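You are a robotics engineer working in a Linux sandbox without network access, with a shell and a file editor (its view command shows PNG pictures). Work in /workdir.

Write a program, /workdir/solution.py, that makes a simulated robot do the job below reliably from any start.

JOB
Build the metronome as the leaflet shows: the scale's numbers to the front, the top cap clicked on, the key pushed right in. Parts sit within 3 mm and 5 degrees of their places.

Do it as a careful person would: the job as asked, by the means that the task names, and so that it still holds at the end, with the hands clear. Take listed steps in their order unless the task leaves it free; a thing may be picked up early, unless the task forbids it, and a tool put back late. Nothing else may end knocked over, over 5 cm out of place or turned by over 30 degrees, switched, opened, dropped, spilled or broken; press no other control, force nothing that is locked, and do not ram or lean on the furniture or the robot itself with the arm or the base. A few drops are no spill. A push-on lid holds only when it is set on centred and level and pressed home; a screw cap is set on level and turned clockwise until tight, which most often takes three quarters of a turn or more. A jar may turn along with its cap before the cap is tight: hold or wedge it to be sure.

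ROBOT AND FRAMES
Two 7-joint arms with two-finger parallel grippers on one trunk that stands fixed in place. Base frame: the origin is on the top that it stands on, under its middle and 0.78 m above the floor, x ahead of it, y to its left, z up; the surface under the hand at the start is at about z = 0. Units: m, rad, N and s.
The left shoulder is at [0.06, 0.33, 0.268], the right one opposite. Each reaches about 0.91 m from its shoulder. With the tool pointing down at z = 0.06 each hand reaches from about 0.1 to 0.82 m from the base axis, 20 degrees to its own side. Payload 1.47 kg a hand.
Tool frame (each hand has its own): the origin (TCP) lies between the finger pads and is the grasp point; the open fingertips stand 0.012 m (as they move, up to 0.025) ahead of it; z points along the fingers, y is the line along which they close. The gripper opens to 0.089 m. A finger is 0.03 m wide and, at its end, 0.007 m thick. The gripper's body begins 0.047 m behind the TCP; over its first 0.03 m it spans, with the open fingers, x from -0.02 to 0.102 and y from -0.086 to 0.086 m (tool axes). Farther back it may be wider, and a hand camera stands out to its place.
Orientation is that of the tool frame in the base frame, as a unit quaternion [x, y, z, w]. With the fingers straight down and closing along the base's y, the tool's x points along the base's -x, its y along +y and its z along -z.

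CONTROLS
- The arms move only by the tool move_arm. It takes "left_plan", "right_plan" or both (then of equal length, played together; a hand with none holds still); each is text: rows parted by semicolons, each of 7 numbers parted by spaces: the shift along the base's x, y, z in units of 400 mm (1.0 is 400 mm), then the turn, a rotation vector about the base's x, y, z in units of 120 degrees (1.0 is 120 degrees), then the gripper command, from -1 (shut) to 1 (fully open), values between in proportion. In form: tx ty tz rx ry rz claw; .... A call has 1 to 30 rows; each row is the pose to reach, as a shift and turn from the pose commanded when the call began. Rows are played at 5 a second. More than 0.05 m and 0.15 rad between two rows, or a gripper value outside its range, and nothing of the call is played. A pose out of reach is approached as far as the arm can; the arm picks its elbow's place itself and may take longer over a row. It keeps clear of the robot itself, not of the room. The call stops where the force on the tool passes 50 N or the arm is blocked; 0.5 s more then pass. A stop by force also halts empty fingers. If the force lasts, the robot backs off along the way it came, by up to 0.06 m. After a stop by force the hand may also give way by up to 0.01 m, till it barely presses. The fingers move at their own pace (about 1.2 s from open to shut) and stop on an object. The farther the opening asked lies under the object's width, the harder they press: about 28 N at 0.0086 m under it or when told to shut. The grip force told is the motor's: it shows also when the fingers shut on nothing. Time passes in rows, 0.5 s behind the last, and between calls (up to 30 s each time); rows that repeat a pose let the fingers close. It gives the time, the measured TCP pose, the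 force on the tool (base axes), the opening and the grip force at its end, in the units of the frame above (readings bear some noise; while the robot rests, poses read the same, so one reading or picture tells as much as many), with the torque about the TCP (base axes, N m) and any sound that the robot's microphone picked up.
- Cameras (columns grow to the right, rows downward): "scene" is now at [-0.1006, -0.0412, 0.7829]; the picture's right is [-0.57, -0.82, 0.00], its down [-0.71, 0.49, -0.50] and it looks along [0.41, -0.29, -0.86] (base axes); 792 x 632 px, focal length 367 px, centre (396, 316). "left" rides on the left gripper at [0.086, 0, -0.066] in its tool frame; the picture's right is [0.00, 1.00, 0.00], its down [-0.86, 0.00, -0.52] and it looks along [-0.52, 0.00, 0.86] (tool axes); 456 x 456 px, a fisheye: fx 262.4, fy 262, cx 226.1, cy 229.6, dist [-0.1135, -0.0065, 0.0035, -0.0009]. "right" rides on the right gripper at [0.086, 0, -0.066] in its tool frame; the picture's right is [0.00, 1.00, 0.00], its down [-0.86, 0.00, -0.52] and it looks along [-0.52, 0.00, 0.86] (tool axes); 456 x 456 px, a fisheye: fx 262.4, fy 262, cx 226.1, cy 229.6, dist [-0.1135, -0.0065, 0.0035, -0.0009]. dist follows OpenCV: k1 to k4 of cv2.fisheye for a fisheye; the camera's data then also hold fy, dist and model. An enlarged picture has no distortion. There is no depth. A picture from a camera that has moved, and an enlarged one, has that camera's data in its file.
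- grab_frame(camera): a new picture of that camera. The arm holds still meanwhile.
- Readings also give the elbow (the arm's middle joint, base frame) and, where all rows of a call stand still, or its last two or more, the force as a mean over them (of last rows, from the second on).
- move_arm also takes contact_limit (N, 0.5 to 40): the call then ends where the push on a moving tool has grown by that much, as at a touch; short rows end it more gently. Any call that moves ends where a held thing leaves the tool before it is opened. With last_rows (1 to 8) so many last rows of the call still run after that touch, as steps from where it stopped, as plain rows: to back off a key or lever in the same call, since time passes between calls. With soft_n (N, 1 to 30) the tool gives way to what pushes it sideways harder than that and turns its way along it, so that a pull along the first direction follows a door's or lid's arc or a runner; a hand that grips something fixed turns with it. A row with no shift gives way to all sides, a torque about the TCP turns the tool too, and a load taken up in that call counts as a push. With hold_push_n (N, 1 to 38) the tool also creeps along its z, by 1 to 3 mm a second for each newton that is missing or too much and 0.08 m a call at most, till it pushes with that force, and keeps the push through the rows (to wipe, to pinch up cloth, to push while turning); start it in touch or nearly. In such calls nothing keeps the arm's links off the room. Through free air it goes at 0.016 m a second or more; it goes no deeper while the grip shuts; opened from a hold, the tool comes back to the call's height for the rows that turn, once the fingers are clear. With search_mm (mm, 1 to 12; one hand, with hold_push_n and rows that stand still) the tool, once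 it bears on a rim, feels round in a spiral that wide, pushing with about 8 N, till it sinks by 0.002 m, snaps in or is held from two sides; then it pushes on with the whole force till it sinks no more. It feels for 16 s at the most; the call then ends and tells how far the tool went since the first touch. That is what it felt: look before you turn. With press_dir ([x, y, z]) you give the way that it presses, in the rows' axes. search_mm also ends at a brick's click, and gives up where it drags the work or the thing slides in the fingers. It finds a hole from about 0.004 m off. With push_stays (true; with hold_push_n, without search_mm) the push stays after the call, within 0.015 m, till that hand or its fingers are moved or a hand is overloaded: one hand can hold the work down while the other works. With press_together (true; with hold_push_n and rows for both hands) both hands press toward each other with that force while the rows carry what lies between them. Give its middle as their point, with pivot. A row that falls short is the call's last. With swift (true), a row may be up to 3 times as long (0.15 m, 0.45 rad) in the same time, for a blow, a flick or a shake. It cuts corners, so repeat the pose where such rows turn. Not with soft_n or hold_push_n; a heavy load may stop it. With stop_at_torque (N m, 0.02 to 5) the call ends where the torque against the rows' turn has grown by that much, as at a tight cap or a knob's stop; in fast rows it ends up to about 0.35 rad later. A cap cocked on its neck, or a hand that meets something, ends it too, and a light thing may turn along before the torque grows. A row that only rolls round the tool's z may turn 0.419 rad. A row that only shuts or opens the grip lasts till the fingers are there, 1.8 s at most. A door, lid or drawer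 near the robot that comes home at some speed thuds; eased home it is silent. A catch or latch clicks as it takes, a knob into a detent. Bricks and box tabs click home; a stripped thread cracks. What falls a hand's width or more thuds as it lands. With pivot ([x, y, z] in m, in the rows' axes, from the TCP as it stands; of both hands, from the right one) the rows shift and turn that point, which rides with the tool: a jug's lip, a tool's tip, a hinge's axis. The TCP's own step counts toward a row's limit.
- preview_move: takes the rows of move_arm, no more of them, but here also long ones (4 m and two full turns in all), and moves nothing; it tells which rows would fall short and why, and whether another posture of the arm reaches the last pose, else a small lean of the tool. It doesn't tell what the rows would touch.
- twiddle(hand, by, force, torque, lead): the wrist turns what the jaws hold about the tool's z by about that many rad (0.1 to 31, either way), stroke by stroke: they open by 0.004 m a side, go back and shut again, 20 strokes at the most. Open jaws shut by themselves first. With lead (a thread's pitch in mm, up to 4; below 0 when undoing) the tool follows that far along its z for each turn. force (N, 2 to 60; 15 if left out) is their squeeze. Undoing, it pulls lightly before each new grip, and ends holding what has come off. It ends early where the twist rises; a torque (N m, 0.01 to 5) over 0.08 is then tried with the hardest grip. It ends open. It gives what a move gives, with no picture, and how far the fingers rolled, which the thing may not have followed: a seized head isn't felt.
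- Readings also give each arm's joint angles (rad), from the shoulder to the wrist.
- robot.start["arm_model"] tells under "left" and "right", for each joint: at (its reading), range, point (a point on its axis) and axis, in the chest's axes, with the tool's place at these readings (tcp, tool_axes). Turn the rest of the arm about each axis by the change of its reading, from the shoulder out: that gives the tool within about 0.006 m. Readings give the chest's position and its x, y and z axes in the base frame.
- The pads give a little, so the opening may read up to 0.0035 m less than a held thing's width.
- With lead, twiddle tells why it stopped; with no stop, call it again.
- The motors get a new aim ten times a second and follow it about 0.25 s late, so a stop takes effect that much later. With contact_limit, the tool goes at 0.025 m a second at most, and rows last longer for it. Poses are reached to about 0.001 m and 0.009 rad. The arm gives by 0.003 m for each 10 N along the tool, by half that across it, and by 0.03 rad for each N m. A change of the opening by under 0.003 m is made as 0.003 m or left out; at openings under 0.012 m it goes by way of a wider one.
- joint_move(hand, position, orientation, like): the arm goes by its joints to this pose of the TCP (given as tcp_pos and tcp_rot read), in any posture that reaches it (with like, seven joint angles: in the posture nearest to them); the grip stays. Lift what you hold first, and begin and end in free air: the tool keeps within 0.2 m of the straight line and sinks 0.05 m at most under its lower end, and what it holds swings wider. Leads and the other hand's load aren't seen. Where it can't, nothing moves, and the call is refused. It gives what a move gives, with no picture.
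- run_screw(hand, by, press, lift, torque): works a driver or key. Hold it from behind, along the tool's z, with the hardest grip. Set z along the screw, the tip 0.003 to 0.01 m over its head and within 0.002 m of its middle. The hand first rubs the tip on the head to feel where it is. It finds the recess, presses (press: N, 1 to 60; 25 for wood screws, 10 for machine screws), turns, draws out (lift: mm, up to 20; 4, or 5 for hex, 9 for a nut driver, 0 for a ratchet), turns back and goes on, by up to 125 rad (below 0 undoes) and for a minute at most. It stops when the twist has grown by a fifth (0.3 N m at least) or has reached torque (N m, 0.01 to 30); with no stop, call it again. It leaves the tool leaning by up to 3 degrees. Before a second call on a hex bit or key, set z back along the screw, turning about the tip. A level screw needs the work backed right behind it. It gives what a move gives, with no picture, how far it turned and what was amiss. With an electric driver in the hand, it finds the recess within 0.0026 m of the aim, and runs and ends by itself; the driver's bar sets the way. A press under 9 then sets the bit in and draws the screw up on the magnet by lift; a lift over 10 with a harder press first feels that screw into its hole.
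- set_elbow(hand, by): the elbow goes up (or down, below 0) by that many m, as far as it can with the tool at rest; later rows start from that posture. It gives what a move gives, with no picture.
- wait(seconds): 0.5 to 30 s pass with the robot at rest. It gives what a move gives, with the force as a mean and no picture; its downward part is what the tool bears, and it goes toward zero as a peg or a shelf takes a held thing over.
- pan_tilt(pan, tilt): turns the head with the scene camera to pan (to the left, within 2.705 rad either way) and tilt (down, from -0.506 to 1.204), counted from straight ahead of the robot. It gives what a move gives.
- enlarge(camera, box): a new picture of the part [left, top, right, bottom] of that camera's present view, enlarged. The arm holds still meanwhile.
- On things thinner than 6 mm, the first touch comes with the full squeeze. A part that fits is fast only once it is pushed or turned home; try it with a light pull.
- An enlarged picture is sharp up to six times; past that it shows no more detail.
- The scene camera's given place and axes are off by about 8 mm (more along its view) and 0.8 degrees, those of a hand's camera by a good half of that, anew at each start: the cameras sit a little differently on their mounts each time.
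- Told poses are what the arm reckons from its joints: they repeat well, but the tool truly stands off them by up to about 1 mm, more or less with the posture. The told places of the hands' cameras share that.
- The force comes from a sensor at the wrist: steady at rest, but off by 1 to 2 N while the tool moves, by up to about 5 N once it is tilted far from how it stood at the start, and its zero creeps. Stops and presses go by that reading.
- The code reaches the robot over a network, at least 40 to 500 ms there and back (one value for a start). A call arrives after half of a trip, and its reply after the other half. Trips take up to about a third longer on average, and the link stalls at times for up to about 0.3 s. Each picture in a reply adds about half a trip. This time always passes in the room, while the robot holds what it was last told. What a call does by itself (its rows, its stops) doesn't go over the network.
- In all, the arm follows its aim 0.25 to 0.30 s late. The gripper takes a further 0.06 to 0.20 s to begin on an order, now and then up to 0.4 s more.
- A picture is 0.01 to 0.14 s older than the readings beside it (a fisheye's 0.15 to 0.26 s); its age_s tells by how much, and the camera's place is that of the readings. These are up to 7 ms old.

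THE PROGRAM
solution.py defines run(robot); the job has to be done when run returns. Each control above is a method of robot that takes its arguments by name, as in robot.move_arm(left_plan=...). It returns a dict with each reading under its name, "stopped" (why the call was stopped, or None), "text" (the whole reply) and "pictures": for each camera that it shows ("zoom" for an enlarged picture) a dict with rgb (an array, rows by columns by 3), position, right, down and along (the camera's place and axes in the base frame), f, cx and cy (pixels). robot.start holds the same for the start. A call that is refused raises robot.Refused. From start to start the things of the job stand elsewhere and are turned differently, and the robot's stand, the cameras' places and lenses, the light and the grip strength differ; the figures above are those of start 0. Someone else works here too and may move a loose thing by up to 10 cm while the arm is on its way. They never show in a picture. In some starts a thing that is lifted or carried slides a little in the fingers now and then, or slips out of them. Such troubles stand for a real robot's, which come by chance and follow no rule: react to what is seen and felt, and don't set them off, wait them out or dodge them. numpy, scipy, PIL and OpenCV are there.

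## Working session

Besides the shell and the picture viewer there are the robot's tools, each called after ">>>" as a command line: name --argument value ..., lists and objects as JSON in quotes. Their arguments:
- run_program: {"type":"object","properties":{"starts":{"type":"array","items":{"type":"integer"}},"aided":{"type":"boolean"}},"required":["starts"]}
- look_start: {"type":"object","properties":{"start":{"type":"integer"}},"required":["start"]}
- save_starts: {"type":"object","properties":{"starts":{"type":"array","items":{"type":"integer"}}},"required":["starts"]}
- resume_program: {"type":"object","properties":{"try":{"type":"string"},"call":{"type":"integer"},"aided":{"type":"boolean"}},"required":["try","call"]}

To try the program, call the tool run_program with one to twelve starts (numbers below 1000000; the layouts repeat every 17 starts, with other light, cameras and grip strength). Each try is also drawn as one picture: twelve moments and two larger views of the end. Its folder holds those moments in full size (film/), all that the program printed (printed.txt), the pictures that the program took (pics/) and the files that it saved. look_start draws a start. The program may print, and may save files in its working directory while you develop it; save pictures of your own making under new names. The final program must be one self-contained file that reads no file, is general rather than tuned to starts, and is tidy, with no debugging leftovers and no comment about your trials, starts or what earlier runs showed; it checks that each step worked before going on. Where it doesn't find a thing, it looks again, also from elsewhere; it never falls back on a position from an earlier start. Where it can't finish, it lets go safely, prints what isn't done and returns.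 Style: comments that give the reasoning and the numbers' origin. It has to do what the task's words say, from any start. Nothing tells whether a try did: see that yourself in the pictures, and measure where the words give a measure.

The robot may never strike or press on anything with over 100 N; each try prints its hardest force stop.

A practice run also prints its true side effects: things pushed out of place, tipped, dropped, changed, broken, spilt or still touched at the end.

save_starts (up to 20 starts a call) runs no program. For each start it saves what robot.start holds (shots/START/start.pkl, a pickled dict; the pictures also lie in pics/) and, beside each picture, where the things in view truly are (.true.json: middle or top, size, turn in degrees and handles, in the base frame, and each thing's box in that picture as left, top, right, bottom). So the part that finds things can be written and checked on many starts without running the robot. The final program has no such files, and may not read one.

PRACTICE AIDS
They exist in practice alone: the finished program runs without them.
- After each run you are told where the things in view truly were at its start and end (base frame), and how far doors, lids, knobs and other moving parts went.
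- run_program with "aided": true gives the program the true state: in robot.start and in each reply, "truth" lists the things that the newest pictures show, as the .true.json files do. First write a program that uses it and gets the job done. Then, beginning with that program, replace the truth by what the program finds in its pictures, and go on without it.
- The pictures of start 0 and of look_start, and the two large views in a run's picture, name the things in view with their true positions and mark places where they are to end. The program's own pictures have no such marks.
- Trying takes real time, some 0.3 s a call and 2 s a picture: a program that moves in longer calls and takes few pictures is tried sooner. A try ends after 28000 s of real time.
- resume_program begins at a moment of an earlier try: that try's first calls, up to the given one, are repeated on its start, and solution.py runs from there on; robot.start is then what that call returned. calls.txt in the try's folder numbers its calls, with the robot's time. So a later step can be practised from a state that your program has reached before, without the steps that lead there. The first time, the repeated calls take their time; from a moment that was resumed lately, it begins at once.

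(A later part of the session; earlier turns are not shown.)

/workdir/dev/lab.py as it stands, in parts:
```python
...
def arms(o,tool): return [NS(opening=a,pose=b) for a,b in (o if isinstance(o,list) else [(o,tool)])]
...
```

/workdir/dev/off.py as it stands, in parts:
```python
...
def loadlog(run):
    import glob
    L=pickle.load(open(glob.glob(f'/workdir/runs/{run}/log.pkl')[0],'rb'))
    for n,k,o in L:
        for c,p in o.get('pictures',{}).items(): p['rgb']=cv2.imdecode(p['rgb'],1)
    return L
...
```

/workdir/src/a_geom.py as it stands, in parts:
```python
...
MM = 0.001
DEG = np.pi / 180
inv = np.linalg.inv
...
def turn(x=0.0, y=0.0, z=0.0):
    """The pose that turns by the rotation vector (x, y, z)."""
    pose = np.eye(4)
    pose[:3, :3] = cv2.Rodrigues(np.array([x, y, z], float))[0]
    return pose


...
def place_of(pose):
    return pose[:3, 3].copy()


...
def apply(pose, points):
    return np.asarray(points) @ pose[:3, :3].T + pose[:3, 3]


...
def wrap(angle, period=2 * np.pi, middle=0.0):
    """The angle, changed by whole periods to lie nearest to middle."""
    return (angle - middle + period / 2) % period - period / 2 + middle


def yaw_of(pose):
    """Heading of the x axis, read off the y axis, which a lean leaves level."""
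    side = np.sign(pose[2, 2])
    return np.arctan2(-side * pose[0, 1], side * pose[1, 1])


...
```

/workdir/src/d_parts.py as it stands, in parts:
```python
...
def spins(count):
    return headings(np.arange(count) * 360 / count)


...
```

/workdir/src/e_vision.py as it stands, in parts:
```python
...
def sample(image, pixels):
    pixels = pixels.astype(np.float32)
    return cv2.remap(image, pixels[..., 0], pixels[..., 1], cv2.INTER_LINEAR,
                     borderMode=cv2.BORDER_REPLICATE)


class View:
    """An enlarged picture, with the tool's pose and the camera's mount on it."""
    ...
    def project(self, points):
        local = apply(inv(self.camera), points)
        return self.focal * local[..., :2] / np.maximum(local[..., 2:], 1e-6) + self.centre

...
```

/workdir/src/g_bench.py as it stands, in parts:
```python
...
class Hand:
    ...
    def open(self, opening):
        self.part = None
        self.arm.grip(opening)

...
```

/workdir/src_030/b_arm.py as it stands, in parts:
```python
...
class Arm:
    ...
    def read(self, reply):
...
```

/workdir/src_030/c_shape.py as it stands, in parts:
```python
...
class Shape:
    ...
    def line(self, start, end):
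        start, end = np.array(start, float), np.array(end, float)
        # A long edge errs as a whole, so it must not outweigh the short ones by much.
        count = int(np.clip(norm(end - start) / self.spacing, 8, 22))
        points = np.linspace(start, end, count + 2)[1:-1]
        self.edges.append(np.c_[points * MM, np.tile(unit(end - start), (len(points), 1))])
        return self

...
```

>>> run_program --starts '[0,2,5,11,23,25,27,28,29,30,31]' --aided true

```text
start 0: the program ran to its end; ended at 84 s after 36 calls; force stops 0; side effects: none; picture: runs/034_start0/film.png
truly, at the start (base frame, m): clockwork movement middle [0.211, -0.015, 0.028], turned 26.0 degrees; tempo scale middle [0.309, -0.175, 0.083], turned -90.0 degrees; pendulum rod middle [0.302, -0.103, 0.086], turned -90.0 degrees; sliding weight middle [0.221, -0.147, 0.016], turned 131.0 degrees; pyramid case middle [0.233, -0.477, 0.1], turned -25.0 degrees; winding key middle [0.211, -0.601, 0.022], turned -90.0 degrees; top cap middle [0.31, -0.601, 0.022], turned 94.0 degrees; battery tester middle [0.592, 0.07, 0.563], turned 7.0 degrees; mug middle [0.588, -0.119, 0.588], turned -95.0 degrees; desk calculator seven button middle [0.541, -0.261, 0.561], slid to -0.0 (shut 0.0, open 0.003); desk calculator eight button middle [0.566, -0.258, 0.561], slid to -0.0 (shut 0.0, open 0.003); desk calculator four button middle [0.544, -0.287, 0.561], slid to -0.0 (shut 0.0, open 0.003); silver bangle middle [0.28, -0.82, 0.006], turned 0.0 degrees; desk calculator middle [0.582, -0.275, 0.549], turned 7.0 degrees; bench lamp middle [0.501, 0.01, 0.228], turned -90.0 degrees; ultrasonic cleaner start button middle [0.407, -0.72, 0.048], slid to -0.0 (shut 0.0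, open 0.003)
truly, at the end (base frame, m): clockwork movement middle [0.211, -0.015, 0.028], turned 26.0 degrees; tempo scale middle [0.309, -0.175, 0.083], turned -90.0 degrees; pendulum rod middle [0.302, -0.103, 0.086], turned -90.0 degrees; sliding weight middle [0.221, -0.147, 0.016], turned 131.0 degrees; pyramid case middle [0.233, -0.477, 0.1], turned -25.0 degrees; winding key middle [0.211, -0.601, 0.022], turned -90.0 degrees; top cap middle [0.31, -0.601, 0.022], turned 94.0 degrees; ultrasonic cleaner start button middle [0.407, -0.72, 0.048], slid to -0.0 (shut 0.0, open 0.003); ultrasonic cleaner lid middle [0.497, -0.66, 0.124], turned to -0.0 degrees (shut 0.0, open 100.0); ultrasonic cleaner middle [0.478, -0.66, 0.06], turned -90.0 degrees; silver bangle middle [0.28, -0.82, 0.006], turned 0.0 degrees; running medal middle [0.36, -0.83, 0.003], turned 0.0 degrees; metronome plinth middle [0.259, -0.31, 0.023], turned -90.0 degrees; project board middle [0.259, -0.31, 0.019], turned -90.0 degrees; leaflet middle [0.45, -0.31, 0.154], turned -90.0 degrees; battery tester middle [0.592, 0.07, 0.563], turned 7.0 degrees
truly, parts that move: desk calculator seven button slides from 0 (shut) to 3 (open) mm: -0 at the start, -0 to -0 on the way, -0 at the end; desk calculator eight button slides from 0 (shut) to 3 (open) mm: -0 at the start, -0 to -0 on the way, -0 at the end; desk calculator four button slides from 0 (shut) to 3 (open) mm: -0 at the start, -0 to -0 on the way, -0 at the end; ultrasonic cleaner start button slides from 0 (shut) to 3 (open) mm: -0 at the start, -0 to -0 on the way, -0 at the end; ultrasonic cleaner lid turns from 0 (shut) to 100 (open) degrees: -0 at the start, -0 to -0 on the way, -0 at the end; bench lamp switch slides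 from 0 (shut) to 2 (open) mm: -0 at the start, -0 to -0 on the way, -0 at the end

start 2: the program ran to its end; ended at 72 s after 34 calls; force stops 0; side effects: none; picture: runs/034_start2/film.png
truly, at the start (base frame, m): clockwork movement middle [0.22, -0.066, 0.028], turned 63.0 degrees; tempo scale middle [0.309, -0.225, 0.083], turned -90.0 degrees; pendulum rod middle [0.302, -0.153, 0.086], turned -90.0 degrees; sliding weight middle [0.225, -0.255, 0.016], turned 172.0 degrees; pyramid case middle [0.208, -0.508, 0.1], turned -150.0 degrees; winding key middle [0.211, -0.651, 0.022], turned -90.0 degrees; top cap middle [0.326, -0.65, 0.022], turned -69.0 degrees; mug middle [0.588, -0.169, 0.588], turned -95.0 degrees; silver bangle middle [0.28, -0.87, 0.006], turned 0.0 degrees; bench lamp middle [0.501, -0.04, 0.228], turned -90.0 degrees; ultrasonic cleaner start button middle [0.407, -0.77, 0.048], slid to -0.0 (shut 0.0, open 0.003); desk calculator middle [0.588, -0.333, 0.549], turned 8.0 degrees; running medal middle [0.36, -0.88, 0.003], turned 0.0 degrees
truly, at the end (base frame, m): clockwork movement middle [0.22, -0.066, 0.028], turned 63.0 degrees; tempo scale middle [0.309, -0.225, 0.083], turned -90.0 degrees; pendulum rod middle [0.302, -0.153, 0.086], turned -90.0 degrees; sliding weight middle [0.225, -0.255, 0.016], turned 172.0 degrees; pyramid case middle [0.208, -0.508, 0.1], turned -150.0 degrees; winding key middle [0.211, -0.651, 0.022], turned -90.0 degrees; top cap middle [0.326, -0.65, 0.022], turned -69.0 degrees; ultrasonic cleaner start button middle [0.407, -0.77, 0.048], slid to -0.0 (shut 0.0, open 0.003); ultrasonic cleaner lid middle [0.497, -0.71, 0.124], turned to -0.0 degrees (shut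 0.0, open 100.0); ultrasonic cleaner middle [0.478, -0.71, 0.06], turned -90.0 degrees; silver bangle middle [0.28, -0.87, 0.006], turned 0.0 degrees; running medal middle [0.36, -0.88, 0.003], turned 0.0 degrees; metronome plinth middle [0.259, -0.36, 0.023], turned -90.0 degrees; leaflet middle [0.45, -0.36, 0.154], turned -90.0 degrees; project board middle [0.259, -0.36, 0.019], turned -90.0 degrees; ink pad middle [0.475, -0.9, 0.008], turned -90.0 degrees
truly, parts that move: ultrasonic cleaner start button slides from 0 (shut) to 3 (open) mm: -0 at the start, -0 to -0 on the way, -0 at the end; ultrasonic cleaner lid turns from 0 (shut) to 100 (open) degrees: -0 at the start, -0 to -0 on the way, -0 at the end; bench lamp switch slides from 0 (shut) to 2 (open) mm: -0 at the start, -0 to -0 on the way, -0 at the end

start 5: the program ran to its end; ended at 86 s after 34 calls; force stops 0; side effects: none; picture: runs/034_start5/film.png
truly, at the start (base frame, m): clockwork movement middle [0.261, -0.143, 0.028], turned -140.0 degrees; tempo scale middle [0.309, -0.275, 0.083], turned -90.0 degrees; pendulum rod middle [0.302, -0.203, 0.086], turned -90.0 degrees; sliding weight middle [0.205, -0.295, 0.016], turned 172.0 degrees; pyramid case middle [0.207, -0.569, 0.1], turned 20.0 degrees; winding key middle [0.211, -0.701, 0.022], turned -90.0 degrees; top cap middle [0.315, -0.69, 0.022], turned 83.0 degrees; mug middle [0.588, -0.219, 0.588], turned -95.0 degrees; silver bangle middle [0.28, -0.92, 0.006], turned 0.0 degrees; desk calculator seven button middle [0.538, -0.363, 0.561], slid to -0.0 (shut 0.0, open 0.003); bench lamp middle [0.501, -0.09, 0.228], turned -90.0 degrees; ultrasonic cleaner start button middle [0.407, -0.82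, 0.048], slid to -0.0 (shut 0.0, open 0.003); desk calculator eight button middle [0.564, -0.361, 0.561], slid to -0.0 (shut 0.0, open 0.003); desk calculator four button middle [0.54, -0.389, 0.561], slid to -0.0 (shut 0.0, open 0.003); desk calculator nine button middle [0.59, -0.359, 0.561], slid to -0.0 (shut 0.0, open 0.003); running medal middle [0.36, -0.93, 0.003], turned 0.0 degrees
truly, at the end (base frame, m): clockwork movement middle [0.261, -0.143, 0.028], turned -140.0 degrees; tempo scale middle [0.309, -0.275, 0.083], turned -90.0 degrees; pendulum rod middle [0.302, -0.203, 0.086], turned -90.0 degrees; sliding weight middle [0.205, -0.295, 0.016], turned 172.0 degrees; pyramid case middle [0.207, -0.569, 0.1], turned 20.0 degrees; winding key middle [0.211, -0.701, 0.022], turned -90.0 degrees; top cap middle [0.315, -0.69, 0.022], turned 83.0 degrees; ultrasonic cleaner start button middle [0.407, -0.82, 0.048], slid to -0.0 (shut 0.0, open 0.003); ultrasonic cleaner lid middle [0.497, -0.76, 0.124], turned to -0.0 degrees (shut 0.0, open 100.0); ultrasonic cleaner middle [0.478, -0.76, 0.06], turned -90.0 degrees; silver bangle middle [0.28, -0.92, 0.006], turned 0.0 degrees; rechargeable battery middle [0.552, 0.055, 0.547], turned -92.0 degrees; running medal middle [0.36, -0.93, 0.003], turned 0.0 degrees; metronome plinth middle [0.259, -0.41, 0.023], turned -90.0 degrees; leaflet middle [0.45, -0.41, 0.154], turned -90.0 degrees; project board middle [0.259, -0.41, 0.019], turned -90.0 degrees
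truly, parts that move: desk calculator seven button slides from 0 (shut) to 3 (open) mm: -0 at the start, -0 to -0 on the way, -0 at the end; ultrasonic cleaner start button slides from 0 (shut) to 3 (open) mm: -0 at the start, -0 to -0 on the way, -0 at the end; desk calculator eight button slides from 0 (shut) to 3 (open) mm: -0 at the start, -0 to -0 on the way, -0 at the end; desk calculator four button slides from 0 (shut) to 3 (open) mm: -0 at the start, -0 to -0 on the way, -0 at the end; desk calculator nine button slides from 0 (shut) to 3 (open) mm: -0 at the start, -0 to -0 on the way, -0 at the end; ultrasonic cleaner lid turns from 0 (shut) to 100 (open) degrees: -0 at the start, -0 to -0 on the way, -0 at the end; desk calculator one button slides from 0 (shut) to 3 (open) mm: -0 at the start, -0 to -0 on the way, -0 at the end; desk calculator clear button slides from 0 (shut) to 3 (open) mm: -0 at the start, -0 to -0 on the way, -0 at the end

start 11: the program ran to its end; ended at 76 s after 32 calls; force stops 0; side effects: none; picture: runs/034_start11/film.png
truly, at the start (base frame, m): clockwork movement middle [0.22, -0.135, 0.028], turned -82.0 degrees; tempo scale middle [0.309, -0.125, 0.083], turned -90.0 degrees; pendulum rod middle [0.302, -0.053, 0.086], turned -90.0 degrees; sliding weight middle [0.231, -0.041, 0.016], turned 40.0 degrees; pyramid case middle [0.264, -0.396, 0.1], turned -177.0 degrees; winding key middle [0.211, -0.551, 0.022], turned -90.0 degrees; top cap middle [0.31, -0.546, 0.022], turned 47.0 degrees; mug middle [0.588, -0.069, 0.588], turned -95.0 degrees; desk calculator middle [0.598, -0.227, 0.549], turned 7.0 degrees; silver bangle middle [0.28, -0.77, 0.006], turned 0.0 degrees; bench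 lamp middle [0.501, 0.06, 0.228], turned -90.0 degrees; leaflet middle [0.45, -0.26, 0.154], turned -90.0 degrees; denim patch middle [0.263, -0.946, 0.001], its own corners [[0.198, -1.015, 0.001], [0.326, -1.008, 0.005], [0.325, -0.881, 0.001], [0.197, -0.887, 0.001]], 100% lying open; running medal middle [0.36, -0.78, 0.003], turned 0.0 degrees; ultrasonic cleaner start button middle [0.407, -0.67, 0.048], slid to -0.0 (shut 0.0, open 0.003)
truly, at the end (base frame, m): clockwork movement middle [0.22, -0.135, 0.028], turned -82.0 degrees; tempo scale middle [0.309, -0.125, 0.083], turned -90.0 degrees; pendulum rod middle [0.302, -0.053, 0.086], turned -90.0 degrees; sliding weight middle [0.231, -0.041, 0.016], turned 40.0 degrees; pyramid case middle [0.264, -0.396, 0.1], turned -177.0 degrees; winding key middle [0.211, -0.551, 0.022], turned -90.0 degrees; top cap middle [0.31, -0.546, 0.022], turned 47.0 degrees; ultrasonic cleaner start button middle [0.407, -0.67, 0.048], slid to -0.0 (shut 0.0, open 0.003); ultrasonic cleaner lid middle [0.497, -0.61, 0.124], turned to -0.0 degrees (shut 0.0, open 100.0); ultrasonic cleaner middle [0.478, -0.61, 0.06], turned -90.0 degrees; silver bangle middle [0.28, -0.77, 0.006], turned 0.0 degrees; running medal middle [0.36, -0.78, 0.003], turned 0.0 degrees; metronome plinth middle [0.259, -0.26, 0.023], turned -90.0 degrees; project board middle [0.259, -0.26, 0.019], turned -90.0 degrees; leaflet middle [0.45, -0.26, 0.154], turned -90.0 degrees; ink pad middle [0.475, -0.8, 0.008], turned -90.0 degrees
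truly, parts that move: ultrasonic cleaner start button slides from 0 (shut) to 3 (open) mm: -0 at the start, -0 to -0 on the way, -0 at the end; ultrasonic cleaner lid turns from 0 (shut) to 100 (open) degrees: -0 at the start, -0 to -0 on the way, -0 at the end; sewing machine presser foot lever slides from 0 (shut) to 16 (open) mm: 0 at the start, 0 to 0 on the way, 0 at the end; bench lamp switch slides from 0 (shut) to 2 (open) mm: -0 at the start, -0 to -0 on the way, -0 at the end

start 23: the program ran to its end; ended at 150 s after 50 calls; force stops 0; side effects: none; picture: runs/034_start23/film.png
truly, at the start (base frame, m): clockwork movement middle [0.233, -0.176, 0.028], turned -55.0 degrees; tempo scale middle [0.309, -0.175, 0.083], turned -90.0 degrees; pendulum rod middle [0.302, -0.103, 0.086], turned -90.0 degrees; sliding weight middle [0.285, -0.066, 0.016], turned 147.0 degrees; pyramid case middle [0.272, -0.485, 0.1], turned -96.0 degrees; winding key middle [0.212, -0.601, 0.022], turned -90.0 degrees; top cap middle [0.294, -0.609, 0.022], turned 99.0 degrees; mug middle [0.588, -0.119, 0.588], turned -95.0 degrees; battery tester middle [0.589, 0.068, 0.563], turned -2.0 degrees; rechargeable battery middle [0.54, 0.168, 0.547], turned -50.0 degrees; desk calculator seven button middle [0.546, -0.265, 0.561], slid to -0.0 (shut 0.0, open 0.003); desk calculator eight button middle [0.572, -0.26, 0.561], slid to -0.0 (shut 0.0, open 0.003); desk calculator four button middle [0.551, -0.29, 0.561], slid to -0.0 (shut 0.0, open 0.003); desk calculator nine button middle [0.597, -0.255, 0.561], slid to -0.0 (shut 0.0, open 0.003); desk calculator middle [0.588, -0.275, 0.549], turned 11.0 degrees; desk calculator five button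 middle [0.577, -0.285, 0.561], slid to -0.0 (shut 0.0, open 0.003)
truly, at the end (base frame, m): clockwork movement middle [0.233, -0.176, 0.028], turned -55.0 degrees; tempo scale middle [0.309, -0.175, 0.083], turned -90.0 degrees; pendulum rod middle [0.302, -0.103, 0.086], turned -90.0 degrees; sliding weight middle [0.285, -0.066, 0.016], turned 147.0 degrees; pyramid case middle [0.272, -0.485, 0.1], turned -96.0 degrees; winding key middle [0.212, -0.601, 0.022], turned -90.0 degrees; top cap middle [0.294, -0.609, 0.022], turned 99.0 degrees; ultrasonic cleaner start button middle [0.407, -0.72, 0.048], slid to -0.0 (shut 0.0, open 0.003); ultrasonic cleaner lid middle [0.497, -0.66, 0.124], turned to -0.0 degrees (shut 0.0, open 100.0); silver bangle middle [0.28, -0.82, 0.006], turned 0.0 degrees; rechargeable battery middle [0.54, 0.168, 0.547], turned -50.0 degrees; ultrasonic cleaner middle [0.478, -0.66, 0.06], turned -90.0 degrees; running medal middle [0.36, -0.83, 0.003], turned 0.0 degrees; metronome plinth middle [0.259, -0.31, 0.023], turned -90.0 degrees; project board middle [0.259, -0.31, 0.019], turned -90.0 degrees; battery tester middle [0.589, 0.068, 0.563], turned -2.0 degrees
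truly, parts that move: desk calculator seven button slides from 0 (shut) to 3 (open) mm: -0 at the start, -0 to -0 on the way, -0 at the end; desk calculator eight button slides from 0 (shut) to 3 (open) mm: -0 at the start, -0 to -0 on the way, -0 at the end; desk calculator four button slides from 0 (shut) to 3 (open) mm: -0 at the start, -0 to -0 on the way, -0 at the end; desk calculator nine button slides from 0 (shut) to 3 (open) mm: -0 at the start, -0 to -0 on the way, -0 at the end; desk calculator five button slides from 0 (shut) to 3 (open) mm: -0 at the start, -0 to -0 on the way, -0 at the end; ultrasonic cleaner start button slides from 0 (shut) to 3 (open) mm: -0 at the start, -0 to -0 on the way, -0 at the end; ultrasonic cleaner lid turns from 0 (shut) to 100 (open) degrees: -0 at the start, -0 to -0 on the way, -0 at the end; desk calculator one button slides from 0 (shut) to 3 (open) mm: -0 at the start, -0 to -0 on the way, -0 at the end

start 25: the program ran to its end; ended at 69 s after 32 calls; force stops 0; side effects: none; picture: runs/034_start25/film.png
truly, at the start (base frame, m): clockwork movement middle [0.21, -0.2, 0.028], turned 169.0 degrees; tempo scale middle [0.309, -0.175, 0.083], turned -90.0 degrees; pendulum rod middle [0.302, -0.103, 0.086], turned -90.0 degrees; sliding weight middle [0.217, -0.03, 0.016], turned -82.0 degrees; pyramid case middle [0.228, -0.455, 0.1], turned -114.0 degrees; winding key middle [0.211, -0.601, 0.022], turned -90.0 degrees; top cap middle [0.28, -0.606, 0.022], turned -49.0 degrees; mug middle [0.588, -0.119, 0.588], turned -95.0 degrees; desk calculator seven button middle [0.553, -0.264, 0.561], slid to -0.0 (shut 0.0, open 0.003); rechargeable battery middle [0.568, 0.136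, 0.547], turned -108.0 degrees; desk calculator eight button middle [0.579, -0.262, 0.561], slid to -0.0 (shut 0.0, open 0.003); desk calculator four button middle [0.556, -0.29, 0.561], slid to -0.0 (shut 0.0, open 0.003); silver bangle middle [0.28, -0.82, 0.006], turned 0.0 degrees; desk calculator middle [0.594, -0.278, 0.549], turned 6.0 degrees; desk calculator five button middle [0.582, -0.287, 0.561], slid to -0.0 (shut 0.0, open 0.003); desk calculator nine button middle [0.605, -0.259, 0.561], slid to -0.0 (shut 0.0, open 0.003)
truly, at the end (base frame, m): clockwork movement middle [0.21, -0.2, 0.028], turned 169.0 degrees; tempo scale middle [0.309, -0.175, 0.083], turned -90.0 degrees; pendulum rod middle [0.302, -0.103, 0.086], turned -90.0 degrees; sliding weight middle [0.217, -0.03, 0.016], turned -82.0 degrees; pyramid case middle [0.228, -0.455, 0.1], turned -114.0 degrees; winding key middle [0.211, -0.601, 0.022], turned -90.0 degrees; top cap middle [0.28, -0.606, 0.022], turned -49.0 degrees; ultrasonic cleaner start button middle [0.407, -0.72, 0.048], slid to -0.0 (shut 0.0, open 0.003); ultrasonic cleaner lid middle [0.497, -0.66, 0.124], turned to -0.0 degrees (shut 0.0, open 100.0); silver bangle middle [0.28, -0.82, 0.006], turned 0.0 degrees; ultrasonic cleaner middle [0.478, -0.66, 0.06], turned -90.0 degrees; rechargeable battery middle [0.568, 0.136, 0.547], turned -108.0 degrees; running medal middle [0.36, -0.83, 0.003], turned 0.0 degrees; metronome plinth middle [0.259, -0.31, 0.023], turned -90.0 degrees; project board middle [0.259, -0.31, 0.019], turned -90.0 degrees; leaflet middle [0.45, -0.31, 0.154], turned -90.0 degrees
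truly, parts that move: desk calculator seven button slides from 0 (shut) to 3 (open) mm: -0 at the start, -0 to -0 on the way, -0 at the end; desk calculator eight button slides from 0 (shut) to 3 (open) mm: -0 at the start, -0 to -0 on the way, -0 at the end; desk calculator four button slides from 0 (shut) to 3 (open) mm: -0 at the start, -0 to -0 on the way, -0 at the end; desk calculator five button slides from 0 (shut) to 3 (open) mm: -0 at the start, -0 to -0 on the way, -0 at the end; desk calculator nine button slides from 0 (shut) to 3 (open) mm: -0 at the start, -0 to -0 on the way, -0 at the end; ultrasonic cleaner start button slides from 0 (shut) to 3 (open) mm: -0 at the start, -0 to -0 on the way, -0 at the end; desk calculator one button slides from 0 (shut) to 3 (open) mm: -0 at the start, -0 to -0 on the way, -0 at the end; ultrasonic cleaner lid turns from 0 (shut) to 100 (open) degrees: -0 at the start, -0 to -0 on the way, -0 at the end

start 27: the program ran to its end; ended at 68 s after 32 calls; force stops 0; side effects: none; picture: runs/034_start27/film.png
truly, at the start (base frame, m): clockwork movement middle [0.22, -0.185, 0.028], turned -82.0 degrees; tempo scale middle [0.309, -0.175, 0.083], turned -90.0 degrees; pendulum rod middle [0.302, -0.103, 0.086], turned -90.0 degrees; sliding weight middle [0.197, -0.021, 0.016], turned -98.0 degrees; pyramid case middle [0.27, -0.439, 0.1], turned 91.0 degrees; winding key middle [0.211, -0.601, 0.022], turned -90.0 degrees; top cap middle [0.278, -0.591, 0.022], turned 126.0 degrees; cell phone middle [0.589, 0.029, 0.545], turned -78.0 degrees; mug middle [0.588, -0.119, 0.588], turned -95.0 degrees; battery tester middle [0.587, 0.052, 0.563], turned 5.0 degrees; desk calculator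 seven button middle [0.549, -0.255, 0.561], slid to -0.0 (shut 0.0, open 0.003); desk calculator four button middle [0.55, -0.281, 0.561], slid to -0.0 (shut 0.0, open 0.003); desk calculator eight button middle [0.575, -0.254, 0.561], slid to -0.0 (shut 0.0, open 0.003); rechargeable battery middle [0.582, 0.161, 0.547], turned -75.0 degrees; silver bangle middle [0.28, -0.82, 0.006], turned 0.0 degrees; desk calculator five button middle [0.576, -0.28, 0.561], slid to -0.0 (shut 0.0, open 0.003)
truly, at the end (base frame, m): clockwork movement middle [0.22, -0.185, 0.028], turned -82.0 degrees; tempo scale middle [0.309, -0.175, 0.083], turned -90.0 degrees; pendulum rod middle [0.302, -0.103, 0.086], turned -90.0 degrees; sliding weight middle [0.197, -0.021, 0.016], turned -98.0 degrees; pyramid case middle [0.27, -0.439, 0.1], turned 91.0 degrees; winding key middle [0.211, -0.601, 0.022], turned -90.0 degrees; top cap middle [0.278, -0.591, 0.022], turned 126.0 degrees; ultrasonic cleaner start button middle [0.407, -0.72, 0.048], slid to -0.0 (shut 0.0, open 0.003); rechargeable battery middle [0.536, 0.233, 0.547], turned -63.0 degrees; ultrasonic cleaner lid middle [0.497, -0.66, 0.124], turned to -0.0 degrees (shut 0.0, open 100.0); silver bangle middle [0.28, -0.82, 0.006], turned 0.0 degrees; ultrasonic cleaner middle [0.478, -0.66, 0.06], turned -90.0 degrees; rechargeable battery middle [0.582, 0.161, 0.547], turned -75.0 degrees; running medal middle [0.36, -0.83, 0.003], turned 0.0 degrees; metronome plinth middle [0.259, -0.31, 0.023], turned -90.0 degrees; project board middle [0.259, -0.31, 0.019], turned -90.0 degrees
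truly, parts that move: desk calculator seven button slides from 0 (shut) to 3 (open) mm: -0 at the start, -0 to -0 on the way, -0 at the end; desk calculator four button slides from 0 (shut) to 3 (open) mm: -0 at the start, -0 to -0 on the way, -0 at the end; desk calculator eight button slides from 0 (shut) to 3 (open) mm: -0 at the start, -0 to -0 on the way, -0 at the end; desk calculator five button slides from 0 (shut) to 3 (open) mm: -0 at the start, -0 to -0 on the way, -0 at the end; desk calculator one button slides from 0 (shut) to 3 (open) mm: -0 at the start, -0 to -0 on the way, -0 at the end; ultrasonic cleaner start button slides from 0 (shut) to 3 (open) mm: -0 at the start, -0 to -0 on the way, -0 at the end; ultrasonic cleaner lid turns from 0 (shut) to 100 (open) degrees: -0 at the start, -0 to -0 on the way, -0 at the end; desk calculator clear button slides from 0 (shut) to 3 (open) mm: -0 at the start, -0 to -0 on the way, -0 at the end

start 28: the program ran to its end; ended at 67 s after 32 calls; force stops 0; side effects: none; picture: runs/034_start28/film.png
truly, at the start (base frame, m): clockwork movement middle [0.22, -0.135, 0.028], turned -82.0 degrees; tempo scale middle [0.309, -0.125, 0.083], turned -90.0 degrees; pendulum rod middle [0.302, -0.053, 0.086], turned -90.0 degrees; sliding weight middle [0.231, -0.041, 0.016], turned 40.0 degrees; pyramid case middle [0.264, -0.396, 0.1], turned -177.0 degrees; winding key middle [0.211, -0.551, 0.022], turned -90.0 degrees; top cap middle [0.31, -0.546, 0.022], turned 47.0 degrees; leaflet middle [0.45, -0.26, 0.154], turned -90.0 degrees; bench lamp middle [0.501, 0.06, 0.228], turned -90.0 degrees; metronome plinth middle [0.259, -0.26, 0.023], turned -90.0 degrees; desk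 calculator seven button middle [0.557, -0.214, 0.561], slid to -0.0 (shut 0.0, open 0.003); project board middle [0.259, -0.26, 0.019], turned -90.0 degrees; mug middle [0.588, -0.069, 0.588], turned -95.0 degrees; cell phone middle [0.591, 0.084, 0.545], turned -83.0 degrees; desk calculator middle [0.598, -0.227, 0.549], turned 7.0 degrees; silver bangle middle [0.28, -0.77, 0.006], turned 0.0 degrees
truly, at the end (base frame, m): clockwork movement middle [0.22, -0.135, 0.028], turned -82.0 degrees; tempo scale middle [0.309, -0.125, 0.083], turned -90.0 degrees; pendulum rod middle [0.302, -0.053, 0.086], turned -90.0 degrees; sliding weight middle [0.231, -0.041, 0.016], turned 40.0 degrees; pyramid case middle [0.264, -0.396, 0.1], turned -177.0 degrees; winding key middle [0.211, -0.551, 0.022], turned -90.0 degrees; top cap middle [0.31, -0.546, 0.022], turned 47.0 degrees; ultrasonic cleaner start button middle [0.407, -0.67, 0.048], slid to -0.0 (shut 0.0, open 0.003); ultrasonic cleaner lid middle [0.497, -0.61, 0.124], turned to -0.0 degrees (shut 0.0, open 100.0); ultrasonic cleaner middle [0.478, -0.61, 0.06], turned -90.0 degrees; silver bangle middle [0.28, -0.77, 0.006], turned 0.0 degrees; running medal middle [0.36, -0.78, 0.003], turned 0.0 degrees; metronome plinth middle [0.259, -0.26, 0.023], turned -90.0 degrees; project board middle [0.259, -0.26, 0.019], turned -90.0 degrees; leaflet middle [0.45, -0.26, 0.154], turned -90.0 degrees; cell phone middle [0.591, 0.084, 0.545], turned -83.0 degrees
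truly, parts that move: desk calculator seven button slides from 0 (shut) to 3 (open) mm: -0 at the start, -0 to -0 on the way, -0 at the end; ultrasonic cleaner start button slides from 0 (shut) to 3 (open) mm: -0 at the start, -0 to -0 on the way, -0 at the end; ultrasonic cleaner lid turns from 0 (shut) to 100 (open) degrees: -0 at the start, -0 to -0 on the way, -0 at the end; sewing machine presser foot lever slides from 0 (shut) to 16 (open) mm: 0 at the start, 0 to 0 on the way, 0 at the end

start 29: the program ran to its end; ended at 140 s after 48 calls; force stops 0; side effects: none; picture: runs/034_start29/film.png
truly, at the start (base frame, m): clockwork movement middle [0.2, -0.106, 0.028], turned 147.0 degrees; tempo scale middle [0.309, -0.175, 0.083], turned -90.0 degrees; pendulum rod middle [0.302, -0.103, 0.086], turned -90.0 degrees; sliding weight middle [0.196, -0.03, 0.016], turned 44.0 degrees; pyramid case middle [0.2, -0.471, 0.1], turned -93.0 degrees; winding key middle [0.211, -0.601, 0.022], turned -90.0 degrees; top cap middle [0.321, -0.59, 0.022], turned 154.0 degrees; mug middle [0.588, -0.119, 0.588], turned -95.0 degrees; bench lamp middle [0.501, 0.01, 0.228], turned -90.0 degrees; silver bangle middle [0.28, -0.82, 0.006], turned 0.0 degrees
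truly, at the end (base frame, m): clockwork movement middle [0.2, -0.106, 0.028], turned 147.0 degrees; tempo scale middle [0.309, -0.175, 0.083], turned -90.0 degrees; pendulum rod middle [0.302, -0.103, 0.086], turned -90.0 degrees; sliding weight middle [0.196, -0.03, 0.016], turned 44.0 degrees; pyramid case middle [0.2, -0.471, 0.1], turned -93.0 degrees; winding key middle [0.211, -0.601, 0.022], turned -90.0 degrees; top cap middle [0.321, -0.59, 0.022], turned 154.0 degrees; ultrasonic cleaner start button middle [0.407, -0.72, 0.048], slid to -0.0 (shut 0.0, open 0.003); ultrasonic cleaner lid middle [0.497, -0.66, 0.124], turned to -0.0 degrees (shut 0.0, open 100.0); ultrasonic cleaner middle [0.478, -0.66, 0.06], turned -90.0 degrees; silver bangle middle [0.28, -0.82, 0.006], turned 0.0 degrees; running medal middle [0.36, -0.83, 0.003], turned 0.0 degrees; metronome plinth middle [0.259, -0.31, 0.023], turned -90.0 degrees; leaflet middle [0.45, -0.31, 0.154], turned -90.0 degrees; project board middle [0.259, -0.31, 0.019], turned -90.0 degrees; battery tester middle [0.592, 0.047, 0.563], turned 5.0 degrees
truly, parts that move: ultrasonic cleaner start button slides from 0 (shut) to 3 (open) mm: -0 at the start, -0 to -0 on the way, -0 at the end; ultrasonic cleaner lid turns from 0 (shut) to 100 (open) degrees: -0 at the start, -0 to -0 on the way, -0 at the end; bench lamp switch slides from 0 (shut) to 2 (open) mm: -0 at the start, -0 to -0 on the way, -0 at the end

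start 30: the program ran to its end; ended at 143 s after 48 calls; force stops 0; side effects: none; picture: runs/034_start30/film.png
truly, at the start (base frame, m): clockwork movement middle [0.23, -0.041, 0.028], turned 107.0 degrees; tempo scale middle [0.309, -0.175, 0.083], turned -90.0 degrees; pendulum rod middle [0.302, -0.103, 0.086], turned -90.0 degrees; sliding weight middle [0.258, -0.207, 0.016], turned -30.0 degrees; pyramid case middle [0.272, -0.485, 0.1], turned -96.0 degrees; winding key middle [0.212, -0.601, 0.022], turned -90.0 degrees; top cap middle [0.297, -0.595, 0.022], turned -90.0 degrees; cell phone middle [0.583, 0.045, 0.545], turned -78.0 degrees; battery tester middle [0.581, 0.069, 0.563], turned 4.0 degrees; mug middle [0.588, -0.119, 0.588], turned -95.0 degrees; desk calculator seven button middle [0.553, -0.264, 0.561], slid to -0.0 (shut 0.0, open 0.003); desk calculator middle [0.595, -0.275, 0.549], turned 10.0 degrees; silver bangle middle [0.28, -0.82, 0.006], turned 0.0 degrees; bench lamp middle [0.501, 0.01, 0.228], turned -90.0 degrees; ultrasonic cleaner start button middle [0.407, -0.72, 0.048], slid to -0.0 (shut 0.0, open 0.003); running medal middle [0.36, -0.83, 0.003], turned 0.0 degrees
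truly, at the end (base frame, m): clockwork movement middle [0.23, -0.041, 0.028], turned 107.0 degrees; tempo scale middle [0.309, -0.175, 0.083], turned -90.0 degrees; pendulum rod middle [0.302, -0.103, 0.086], turned -90.0 degrees; sliding weight middle [0.258, -0.207, 0.016], turned -30.0 degrees; pyramid case middle [0.272, -0.485, 0.1], turned -96.0 degrees; winding key middle [0.212, -0.601, 0.022], turned -90.0 degrees; top cap middle [0.297, -0.595, 0.022], turned -90.0 degrees; ultrasonic cleaner start button middle [0.407, -0.72, 0.048], slid to -0.0 (shut 0.0, open 0.003); ultrasonic cleaner lid middle [0.497, -0.66, 0.124], turned to -0.0 degrees (shut 0.0, open 100.0); silver bangle middle [0.28, -0.82, 0.006], turned 0.0 degrees; ultrasonic cleaner middle [0.478, -0.66, 0.06], turned -90.0 degrees; running medal middle [0.36, -0.83, 0.003], turned 0.0 degrees; metronome plinth middle [0.259, -0.31, 0.023], turned -90.0 degrees; project board middle [0.259, -0.31, 0.019], turned -90.0 degrees; battery tester middle [0.581, 0.069, 0.563], turned 4.0 degrees; battery tester contact spring middle [0.562, 0.039, 0.574], slid to -0.0 (shut 0.0, open 0.002)
truly, parts that move: desk calculator seven button slides from 0 (shut) to 3 (open) mm: -0 at the start, -0 to -0 on the way, -0 at the end; ultrasonic cleaner start button slides from 0 (shut) to 3 (open) mm: -0 at the start, -0 to -0 on the way, -0 at the end; ultrasonic cleaner lid turns from 0 (shut) to 100 (open) degrees: -0 at the start, -0 to -0 on the way, -0 at the end; bench lamp switch slides from 0 (shut) to 2 (open) mm: -0 at the start, -0 to -0 on the way, -0 at the end; battery tester contact spring slides from 0 (shut) to 2 (open) mm: -0 at the start, -0 to -0 on the way, -0 at the end

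start 31: the program ran to its end; ended at 84 s after 32 calls; force stops 0; side effects: none; picture: runs/034_start31/film.png
truly, at the start (base frame, m): clockwork movement middle [0.258, -0.187, 0.028], turned -6.0 degrees; tempo scale middle [0.309, -0.175, 0.083], turned -90.0 degrees; pendulum rod middle [0.302, -0.103, 0.086], turned -90.0 degrees; sliding weight middle [0.26, -0.127, 0.016], turned -98.0 degrees; pyramid case middle [0.222, -0.452, 0.1], turned 78.0 degrees; winding key middle [0.211, -0.601, 0.022], turned -90.0 degrees; top cap middle [0.286, -0.592, 0.022], turned -72.0 degrees; mug middle [0.588, -0.119, 0.588], turned -95.0 degrees; desk calculator seven button middle [0.542, -0.258, 0.561], slid to -0.0 (shut 0.0, open 0.003); desk calculator eight button middle [0.568, -0.256, 0.561], slid to -0.0 (shut 0.0, open 0.003); desk calculator four button middle [0.544, -0.284, 0.561], slid to -0.0 (shut 0.0, open 0.003); desk calculator middle [0.582, -0.273, 0.549], turned 4.0 degrees; desk calculator nine button middle [0.594, -0.254, 0.561], slid to -0.0 (shut 0.0, open 0.003); desk calculator five button middle [0.57, -0.282, 0.561], slid to -0.0 (shut 0.0, open 0.003); desk calculator one button middle [0.546, -0.31, 0.561], slid to -0.0 (shut 0.0, open 0.003); desk calculator six button middle [0.596, -0.28, 0.561], slid to -0.0 (shut 0.0, open 0.003)
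truly, at the end (base frame, m): clockwork movement middle [0.258, -0.187, 0.028], turned -6.0 degrees; tempo scale middle [0.309, -0.175, 0.083], turned -90.0 degrees; pendulum rod middle [0.302, -0.103, 0.086], turned -90.0 degrees; sliding weight middle [0.26, -0.127, 0.016], turned -98.0 degrees; pyramid case middle [0.222, -0.452, 0.1], turned 78.0 degrees; winding key middle [0.211, -0.601, 0.022], turned -90.0 degrees; top cap middle [0.286, -0.592, 0.022], turned -72.0 degrees; ultrasonic cleaner start button middle [0.407, -0.72, 0.048], slid to -0.0 (shut 0.0, open 0.003); ultrasonic cleaner lid middle [0.497, -0.66, 0.124], turned to -0.0 degrees (shut 0.0, open 100.0); silver bangle middle [0.28, -0.82, 0.006], turned 0.0 degrees; ultrasonic cleaner middle [0.478, -0.66, 0.06], turned -90.0 degrees; metronome plinth middle [0.259, -0.31, 0.023], turned -90.0 degrees; running medal middle [0.36, -0.83, 0.003], turned 0.0 degrees; project board middle [0.259, -0.31, 0.019], turned -90.0 degrees; leaflet middle [0.45, -0.31, 0.154], turned -90.0 degrees; ink pad middle [0.475, -0.85, 0.008], turned -90.0 degrees
truly, parts that move: desk calculator seven button slides from 0 (shut) to 3 (open) mm: -0 at the start, -0 to -0 on the way, -0 at the end; desk calculator eight button slides from 0 (shut) to 3 (open) mm: -0 at the start, -0 to -0 on the way, -0 at the end; desk calculator four button slides from 0 (shut) to 3 (open) mm: -0 at the start, -0 to -0 on the way, -0 at the end; desk calculator nine button slides from 0 (shut) to 3 (open) mm: -0 at the start, -0 to -0 on the way, -0 at the end; desk calculator five button slides from 0 (shut) to 3 (open) mm: -0 at the start, -0 to -0 on the way, -0 at the end; desk calculator one button slides from 0 (shut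) to 3 (open) mm: -0 at the start, -0 to -0 on the way, -0 at the end; desk calculator six button slides from 0 (shut) to 3 (open) mm: -0 at the start, -0 to -0 on the way, -0 at the end; ultrasonic cleaner start button slides from 0 (shut) to 3 (open) mm: -0 at the start, -0 to -0 on the way, -0 at the end
```

```bash
cd /workdir && cat > /tmp/v.py <<'E'
exec(open('/workdir/dev/lab.py').read())
us=np.arange(22,31,0.1); ims=[]
for d in sorted(glob.glob('/workdir/runs/034*')):
  r=d.split('/')[-1]; L=loadlog(r); F=pickle.load(open(d+'/fits.pkl','rb')); o2=[]
  for f in F[-2:]:
    c,tool,m,o=f['views'][0]; t=[t for t in L[c][2]['truth'] if t['name']=='top cap']
    P=f['out'][0]; k=round(wrap((t[0]['yaw']+90)*DEG-yaw_of(P))/(90*DEG)); P=P@turn(z=k*90*DEG)
    v=View(L[c][2]['pictures']['zoom'],tool,m,arms(o,tool)); row=[]
    g=np.stack(np.meshgrid(np.linspace(-32,32,150),np.linspace(-32,32,150),10.2),-1)[:,:,0]*MM
    ims.append((np.sqrt(sample(v.rgb,v.project(apply(P,g)))/255)*255).astype(np.uint8))
    for spin in spins(4):
        g=np.stack(np.meshgrid(us,np.arange(-20,20,0.4),8),-1)[:,:,0]*MM
        pr=sample(v.rgb,v.project(apply(P@spin,g))).mean(0); e=[]
        for ch in ((pr[:,0]-pr[:,1])/(pr[:,0]+pr[:,1]),pr[:,0]-pr[:,1]):
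            d=-np.gradient(ch); d=cv2.GaussianBlur(d,(0,0),1.5).ravel(); i=d.argmax(); w=np.maximum(d-d[i]/2,0)*(abs(us-us[i])<1); e.append((w@us)/w.sum())
        row.append(e)
    row=np.array(row); e=apply(inv(P),place_of(v.camera))
    o2+=['|',(e[:2]/e[2]).round(1),row[:,0].round(1),row.T@[1,-1,1,-1],'%.2f'%f['out'][1]]
  print(r[9:],*o2)
ims+=[ims[0]*0]*2
cv2.imwrite('/tmp/m.png',np.vstack([np.hstack(ims[i:i+8]) for i in range(0,24,8)])[...,::-1])
E
python /tmp/v.py
```

```text
0 | [-0.  0.] [27.4 26.2 25.5 26.1] [0.69 0.3 ] 0.62 | [-0.  0.] [27.5 26.2 25.5 25.9] [0.85 0.41] 0.64
11 | [0. 0.] [26.5 26.6 26.5 25.3] [1.08 1.7 ] 0.71 | [ 0. -0.] [26.4 26.2 26.4 25.6] [1.08 1.84] 0.67
2 | [0. 0.] [25.4 26.  25.8 25.9] [-0.73  0.04] 0.63 | [0. 0.] [25.5 26.  25.8 25.9] [-0.67 -0.01] 0.63
23 | [-0.  0.] [27.2 26.  25.7 25.8] [1.06 0.52] 0.71 | [ 0. -0.] [27.2 26.1 25.7 25.8] [1.05 0.51] 0.73
25 | [-0. -0.] [25.7 26.1 27.4 25.9] [1.16 0.86] 0.67 | [ 0. -0.] [25.6 26.2 27.4 25.8] [0.98 0.75] 0.69
27 | [ 0. -0.] [27.4 25.9 25.4 26.1] [0.92 0.48] 0.73 | [-0. -0.] [27.5 26.  25.5 26.2] [0.94 0.36] 0.69
28 | [0. 0.] [26.4 26.2 26.3 25.6] [0.98 1.69] 0.66 | [0. 0.] [26.4 26.4 26.4 25.4] [1.06 1.98] 0.66
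29 | [0. 0.] [27.5 25.5 25.4 26.2] [1.13 1.45] 0.67 | [-0. -0.] [27.5 25.5 25.4 26.2] [1.14 1.32] 0.69
30 | [ 0.  -0.2] [26.  26.1 26.9 26. ] [0.87 0.58] 0.73 | [ 0. -0.] [25.6 25.7 27.3 26.2] [0.99 0.96] 0.60
31 | [0. 0.] [25.5 25.9 27.6 26.1] [1.17 0.51] 0.65 | [0. 0.] [25.5 25.8 25.8 26.1] [-0.59  0.46] 0.63
5 | [-0. -0.] [27.5 26.2 25.5 25.7] [1.05 0.32] 0.60 | [ 0. -0.] [27.  26.2 25.8 25.6] [1.06 0.38] 0.67
```

View /tmp/m.png

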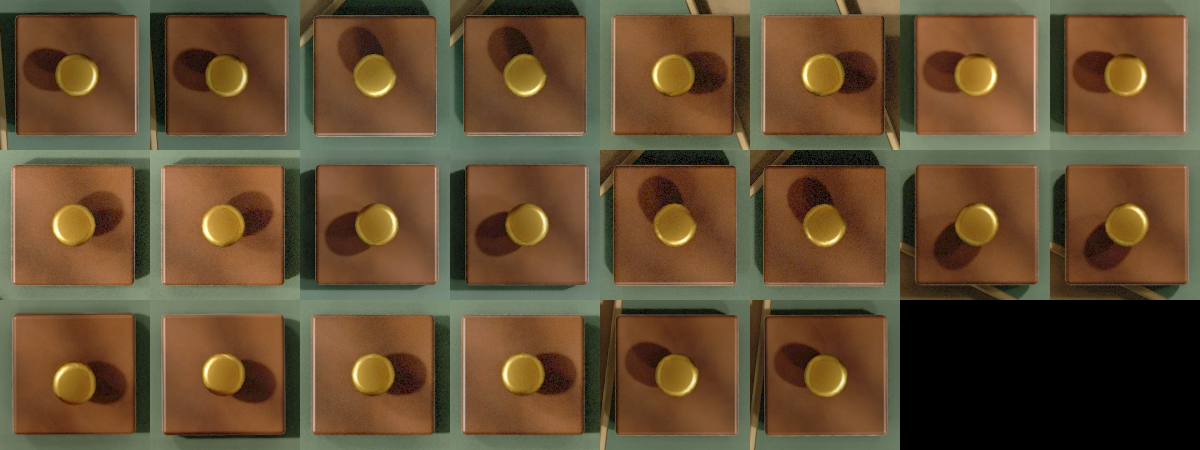

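```bash
cd /workdir && cat > /tmp/v.py <<'E'
exec(open('/workdir/dev/lab.py').read())
us=np.arange(23,30,0.1); A=[]
for d in sorted(glob.glob('/workdir/runs/034*')):
  r=d.split('/')[-1]; L=loadlog(r); F=pickle.load(open(d+'/fits.pkl','rb'))
  for f in F[-2:]:
    c,tool,m,o=f['views'][0]; t=[t for t in L[c][2]['truth'] if t['name']=='top cap']
    P=f['out'][0]; k=round(wrap((t[0]['yaw']+90)*DEG-yaw_of(P))/(90*DEG)); P=P@turn(z=k*90*DEG)
    v=View(L[c][2]['pictures']['zoom'],tool,m,arms(o,tool))
    g=np.stack(np.meshgrid(us,np.arange(-20,20,0.2),8),-1)[:,:,0]*MM
    A.append([sample(v.rgb,v.project(apply(P@spin,g))) for spin in spins(4)])
A=np.array(A); np.save('/tmp/A.npy',A); ims=[]
for a in A[[0,2,4,6,12,18]].mean(2):
    row=[]
    for pr in a:
        im=np.full((160,280,3),255,np.uint8); cv2.line(im,(120,0),(120,160),(200,200,200)); cv2.line(im,(0,0),(0,160),(0,0,0))
        for ch in range(3): cv2.polylines(im,[np.c_[np.arange(70)*4,159-pr[:,ch]].astype(np.int32)],0,tuple(200*(np.arange(3)==ch)*1.0))
        row.append(im)
    ims.append(np.hstack(row))
cv2.imwrite('/tmp/m.png',np.vstack(ims)[...,::-1])
E
python /tmp/v.py
```

```text
(no output)
```

View /tmp/m.png

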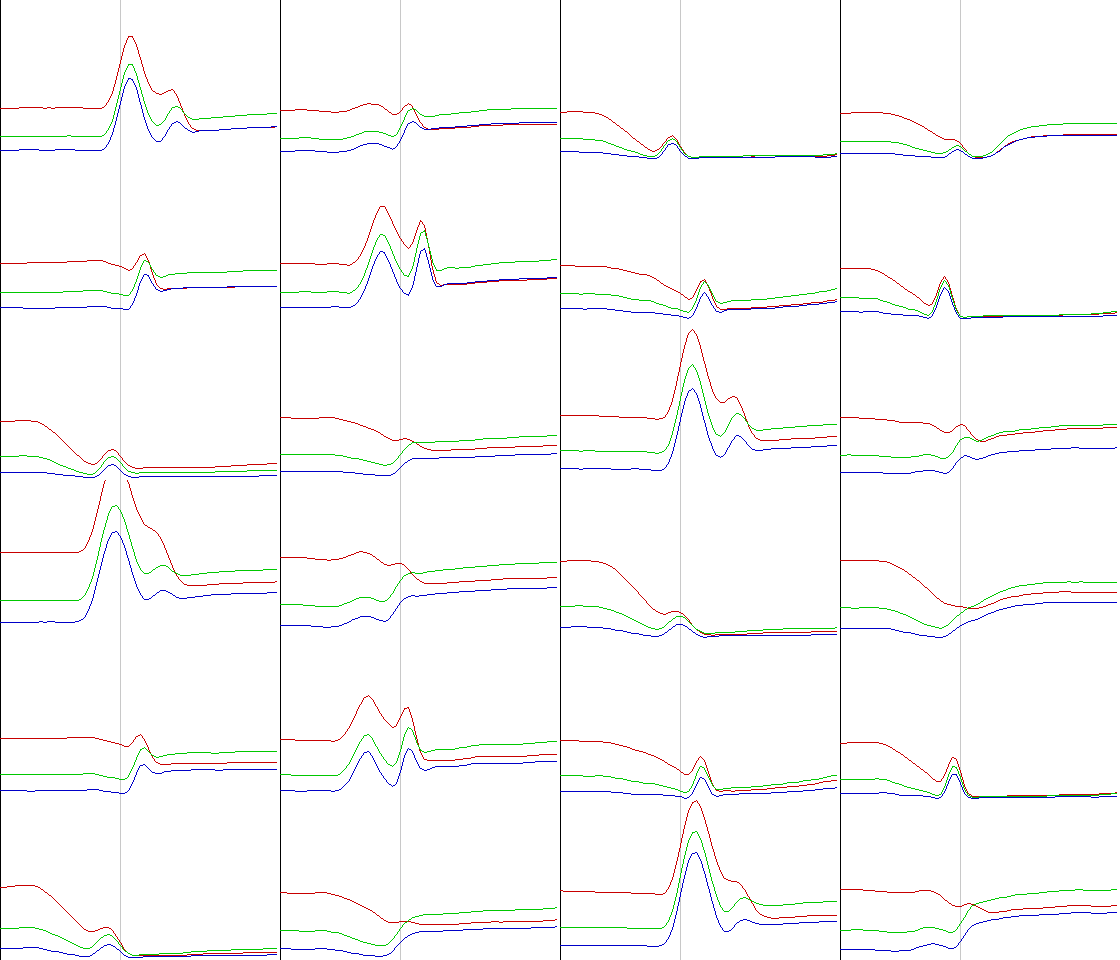

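```bash
cd /workdir && cat > /tmp/v.py <<'E'
import numpy as np,cv2
np.set_printoptions(precision=1,suppress=True,linewidth=170)
A=np.load('/tmp/A.npy').astype(float); us=np.arange(23,30,0.1)
for name,k in (('ratio',0),('ratio+10',10),('ratio+30',30)):
  for th in (0.25,0.4,0.55):
    o=[]
    for a in A:
        e=[]
        for s in a:
            r,g,_=s.mean(0).T; ch=(r-g)/(r+g+k); d=ch[:-4]-ch[4:]
            e.append(us[np.nonzero(d>th*d.max())[0][-1]])
        o.append(np.array(e)@[1,-1,1,-1])
    print(name,th,np.array(o))
E
python /tmp/v.py
```

```text
ratio 0.25 [ 1.1  1.2  0.8  1.2  0.6  0.5  1.5  1.4  1.4  1.3  1.2  1.1  0.9  1.   1.9  1.9  1.   1.1  2.   1.5 -1.1  0.3]
ratio 0.4 [1.2 1.1 1.5 1.4 0.7 0.8 1.5 1.5 1.5 1.3 0.6 1.  1.6 1.6 1.2 1.2 1.1 1.1 1.8 1.6 0.2 0.2]
ratio 0.55 [0.4 0.4 1.4 1.3 0.9 1.  1.6 0.9 1.6 0.9 0.9 0.8 1.  1.7 1.2 1.2 1.6 1.1 1.9 1.8 1.  0.9]
ratio+10 0.25 [0.9 0.8 1.5 1.5 0.6 0.6 1.3 1.3 1.4 1.2 0.7 0.8 0.9 1.1 1.1 1.2 0.8 1.1 1.5 1.4 0.4 0.4]
ratio+10 0.4 [0.4 0.9 1.5 1.4 0.6 0.7 0.9 0.8 1.5 0.8 0.6 0.6 1.4 1.6 1.1 1.2 1.  0.6 1.6 1.4 0.8 0.8]
ratio+10 0.55 [0.9 0.9 1.4 1.3 0.9 0.9 1.  0.8 0.9 0.8 0.8 0.9 1.  1.5 1.2 1.2 0.6 1.  1.  1.  1.  0.9]
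ratio+30 0.25 [0.7 0.6 1.5 1.3 0.6 0.6 1.2 1.2 1.3 1.2 0.7 0.8 1.  1.1 1.1 1.8 0.8 1.1 1.4 1.4 0.5 0.5]
ratio+30 0.4 [0.7 0.9 1.4 1.4 0.6 0.6 0.9 0.9 1.3 0.9 0.7 0.8 1.4 1.6 1.1 1.3 0.7 0.9 1.4 1.3 0.9 0.7]
ratio+30 0.55 [1.  0.9 1.4 1.3 0.8 0.9 0.9 0.8 0.9 0.8 0.9 0.9 1.1 1.5 1.2 1.2 0.4 0.9 1.  1.  1.  0.9]
```

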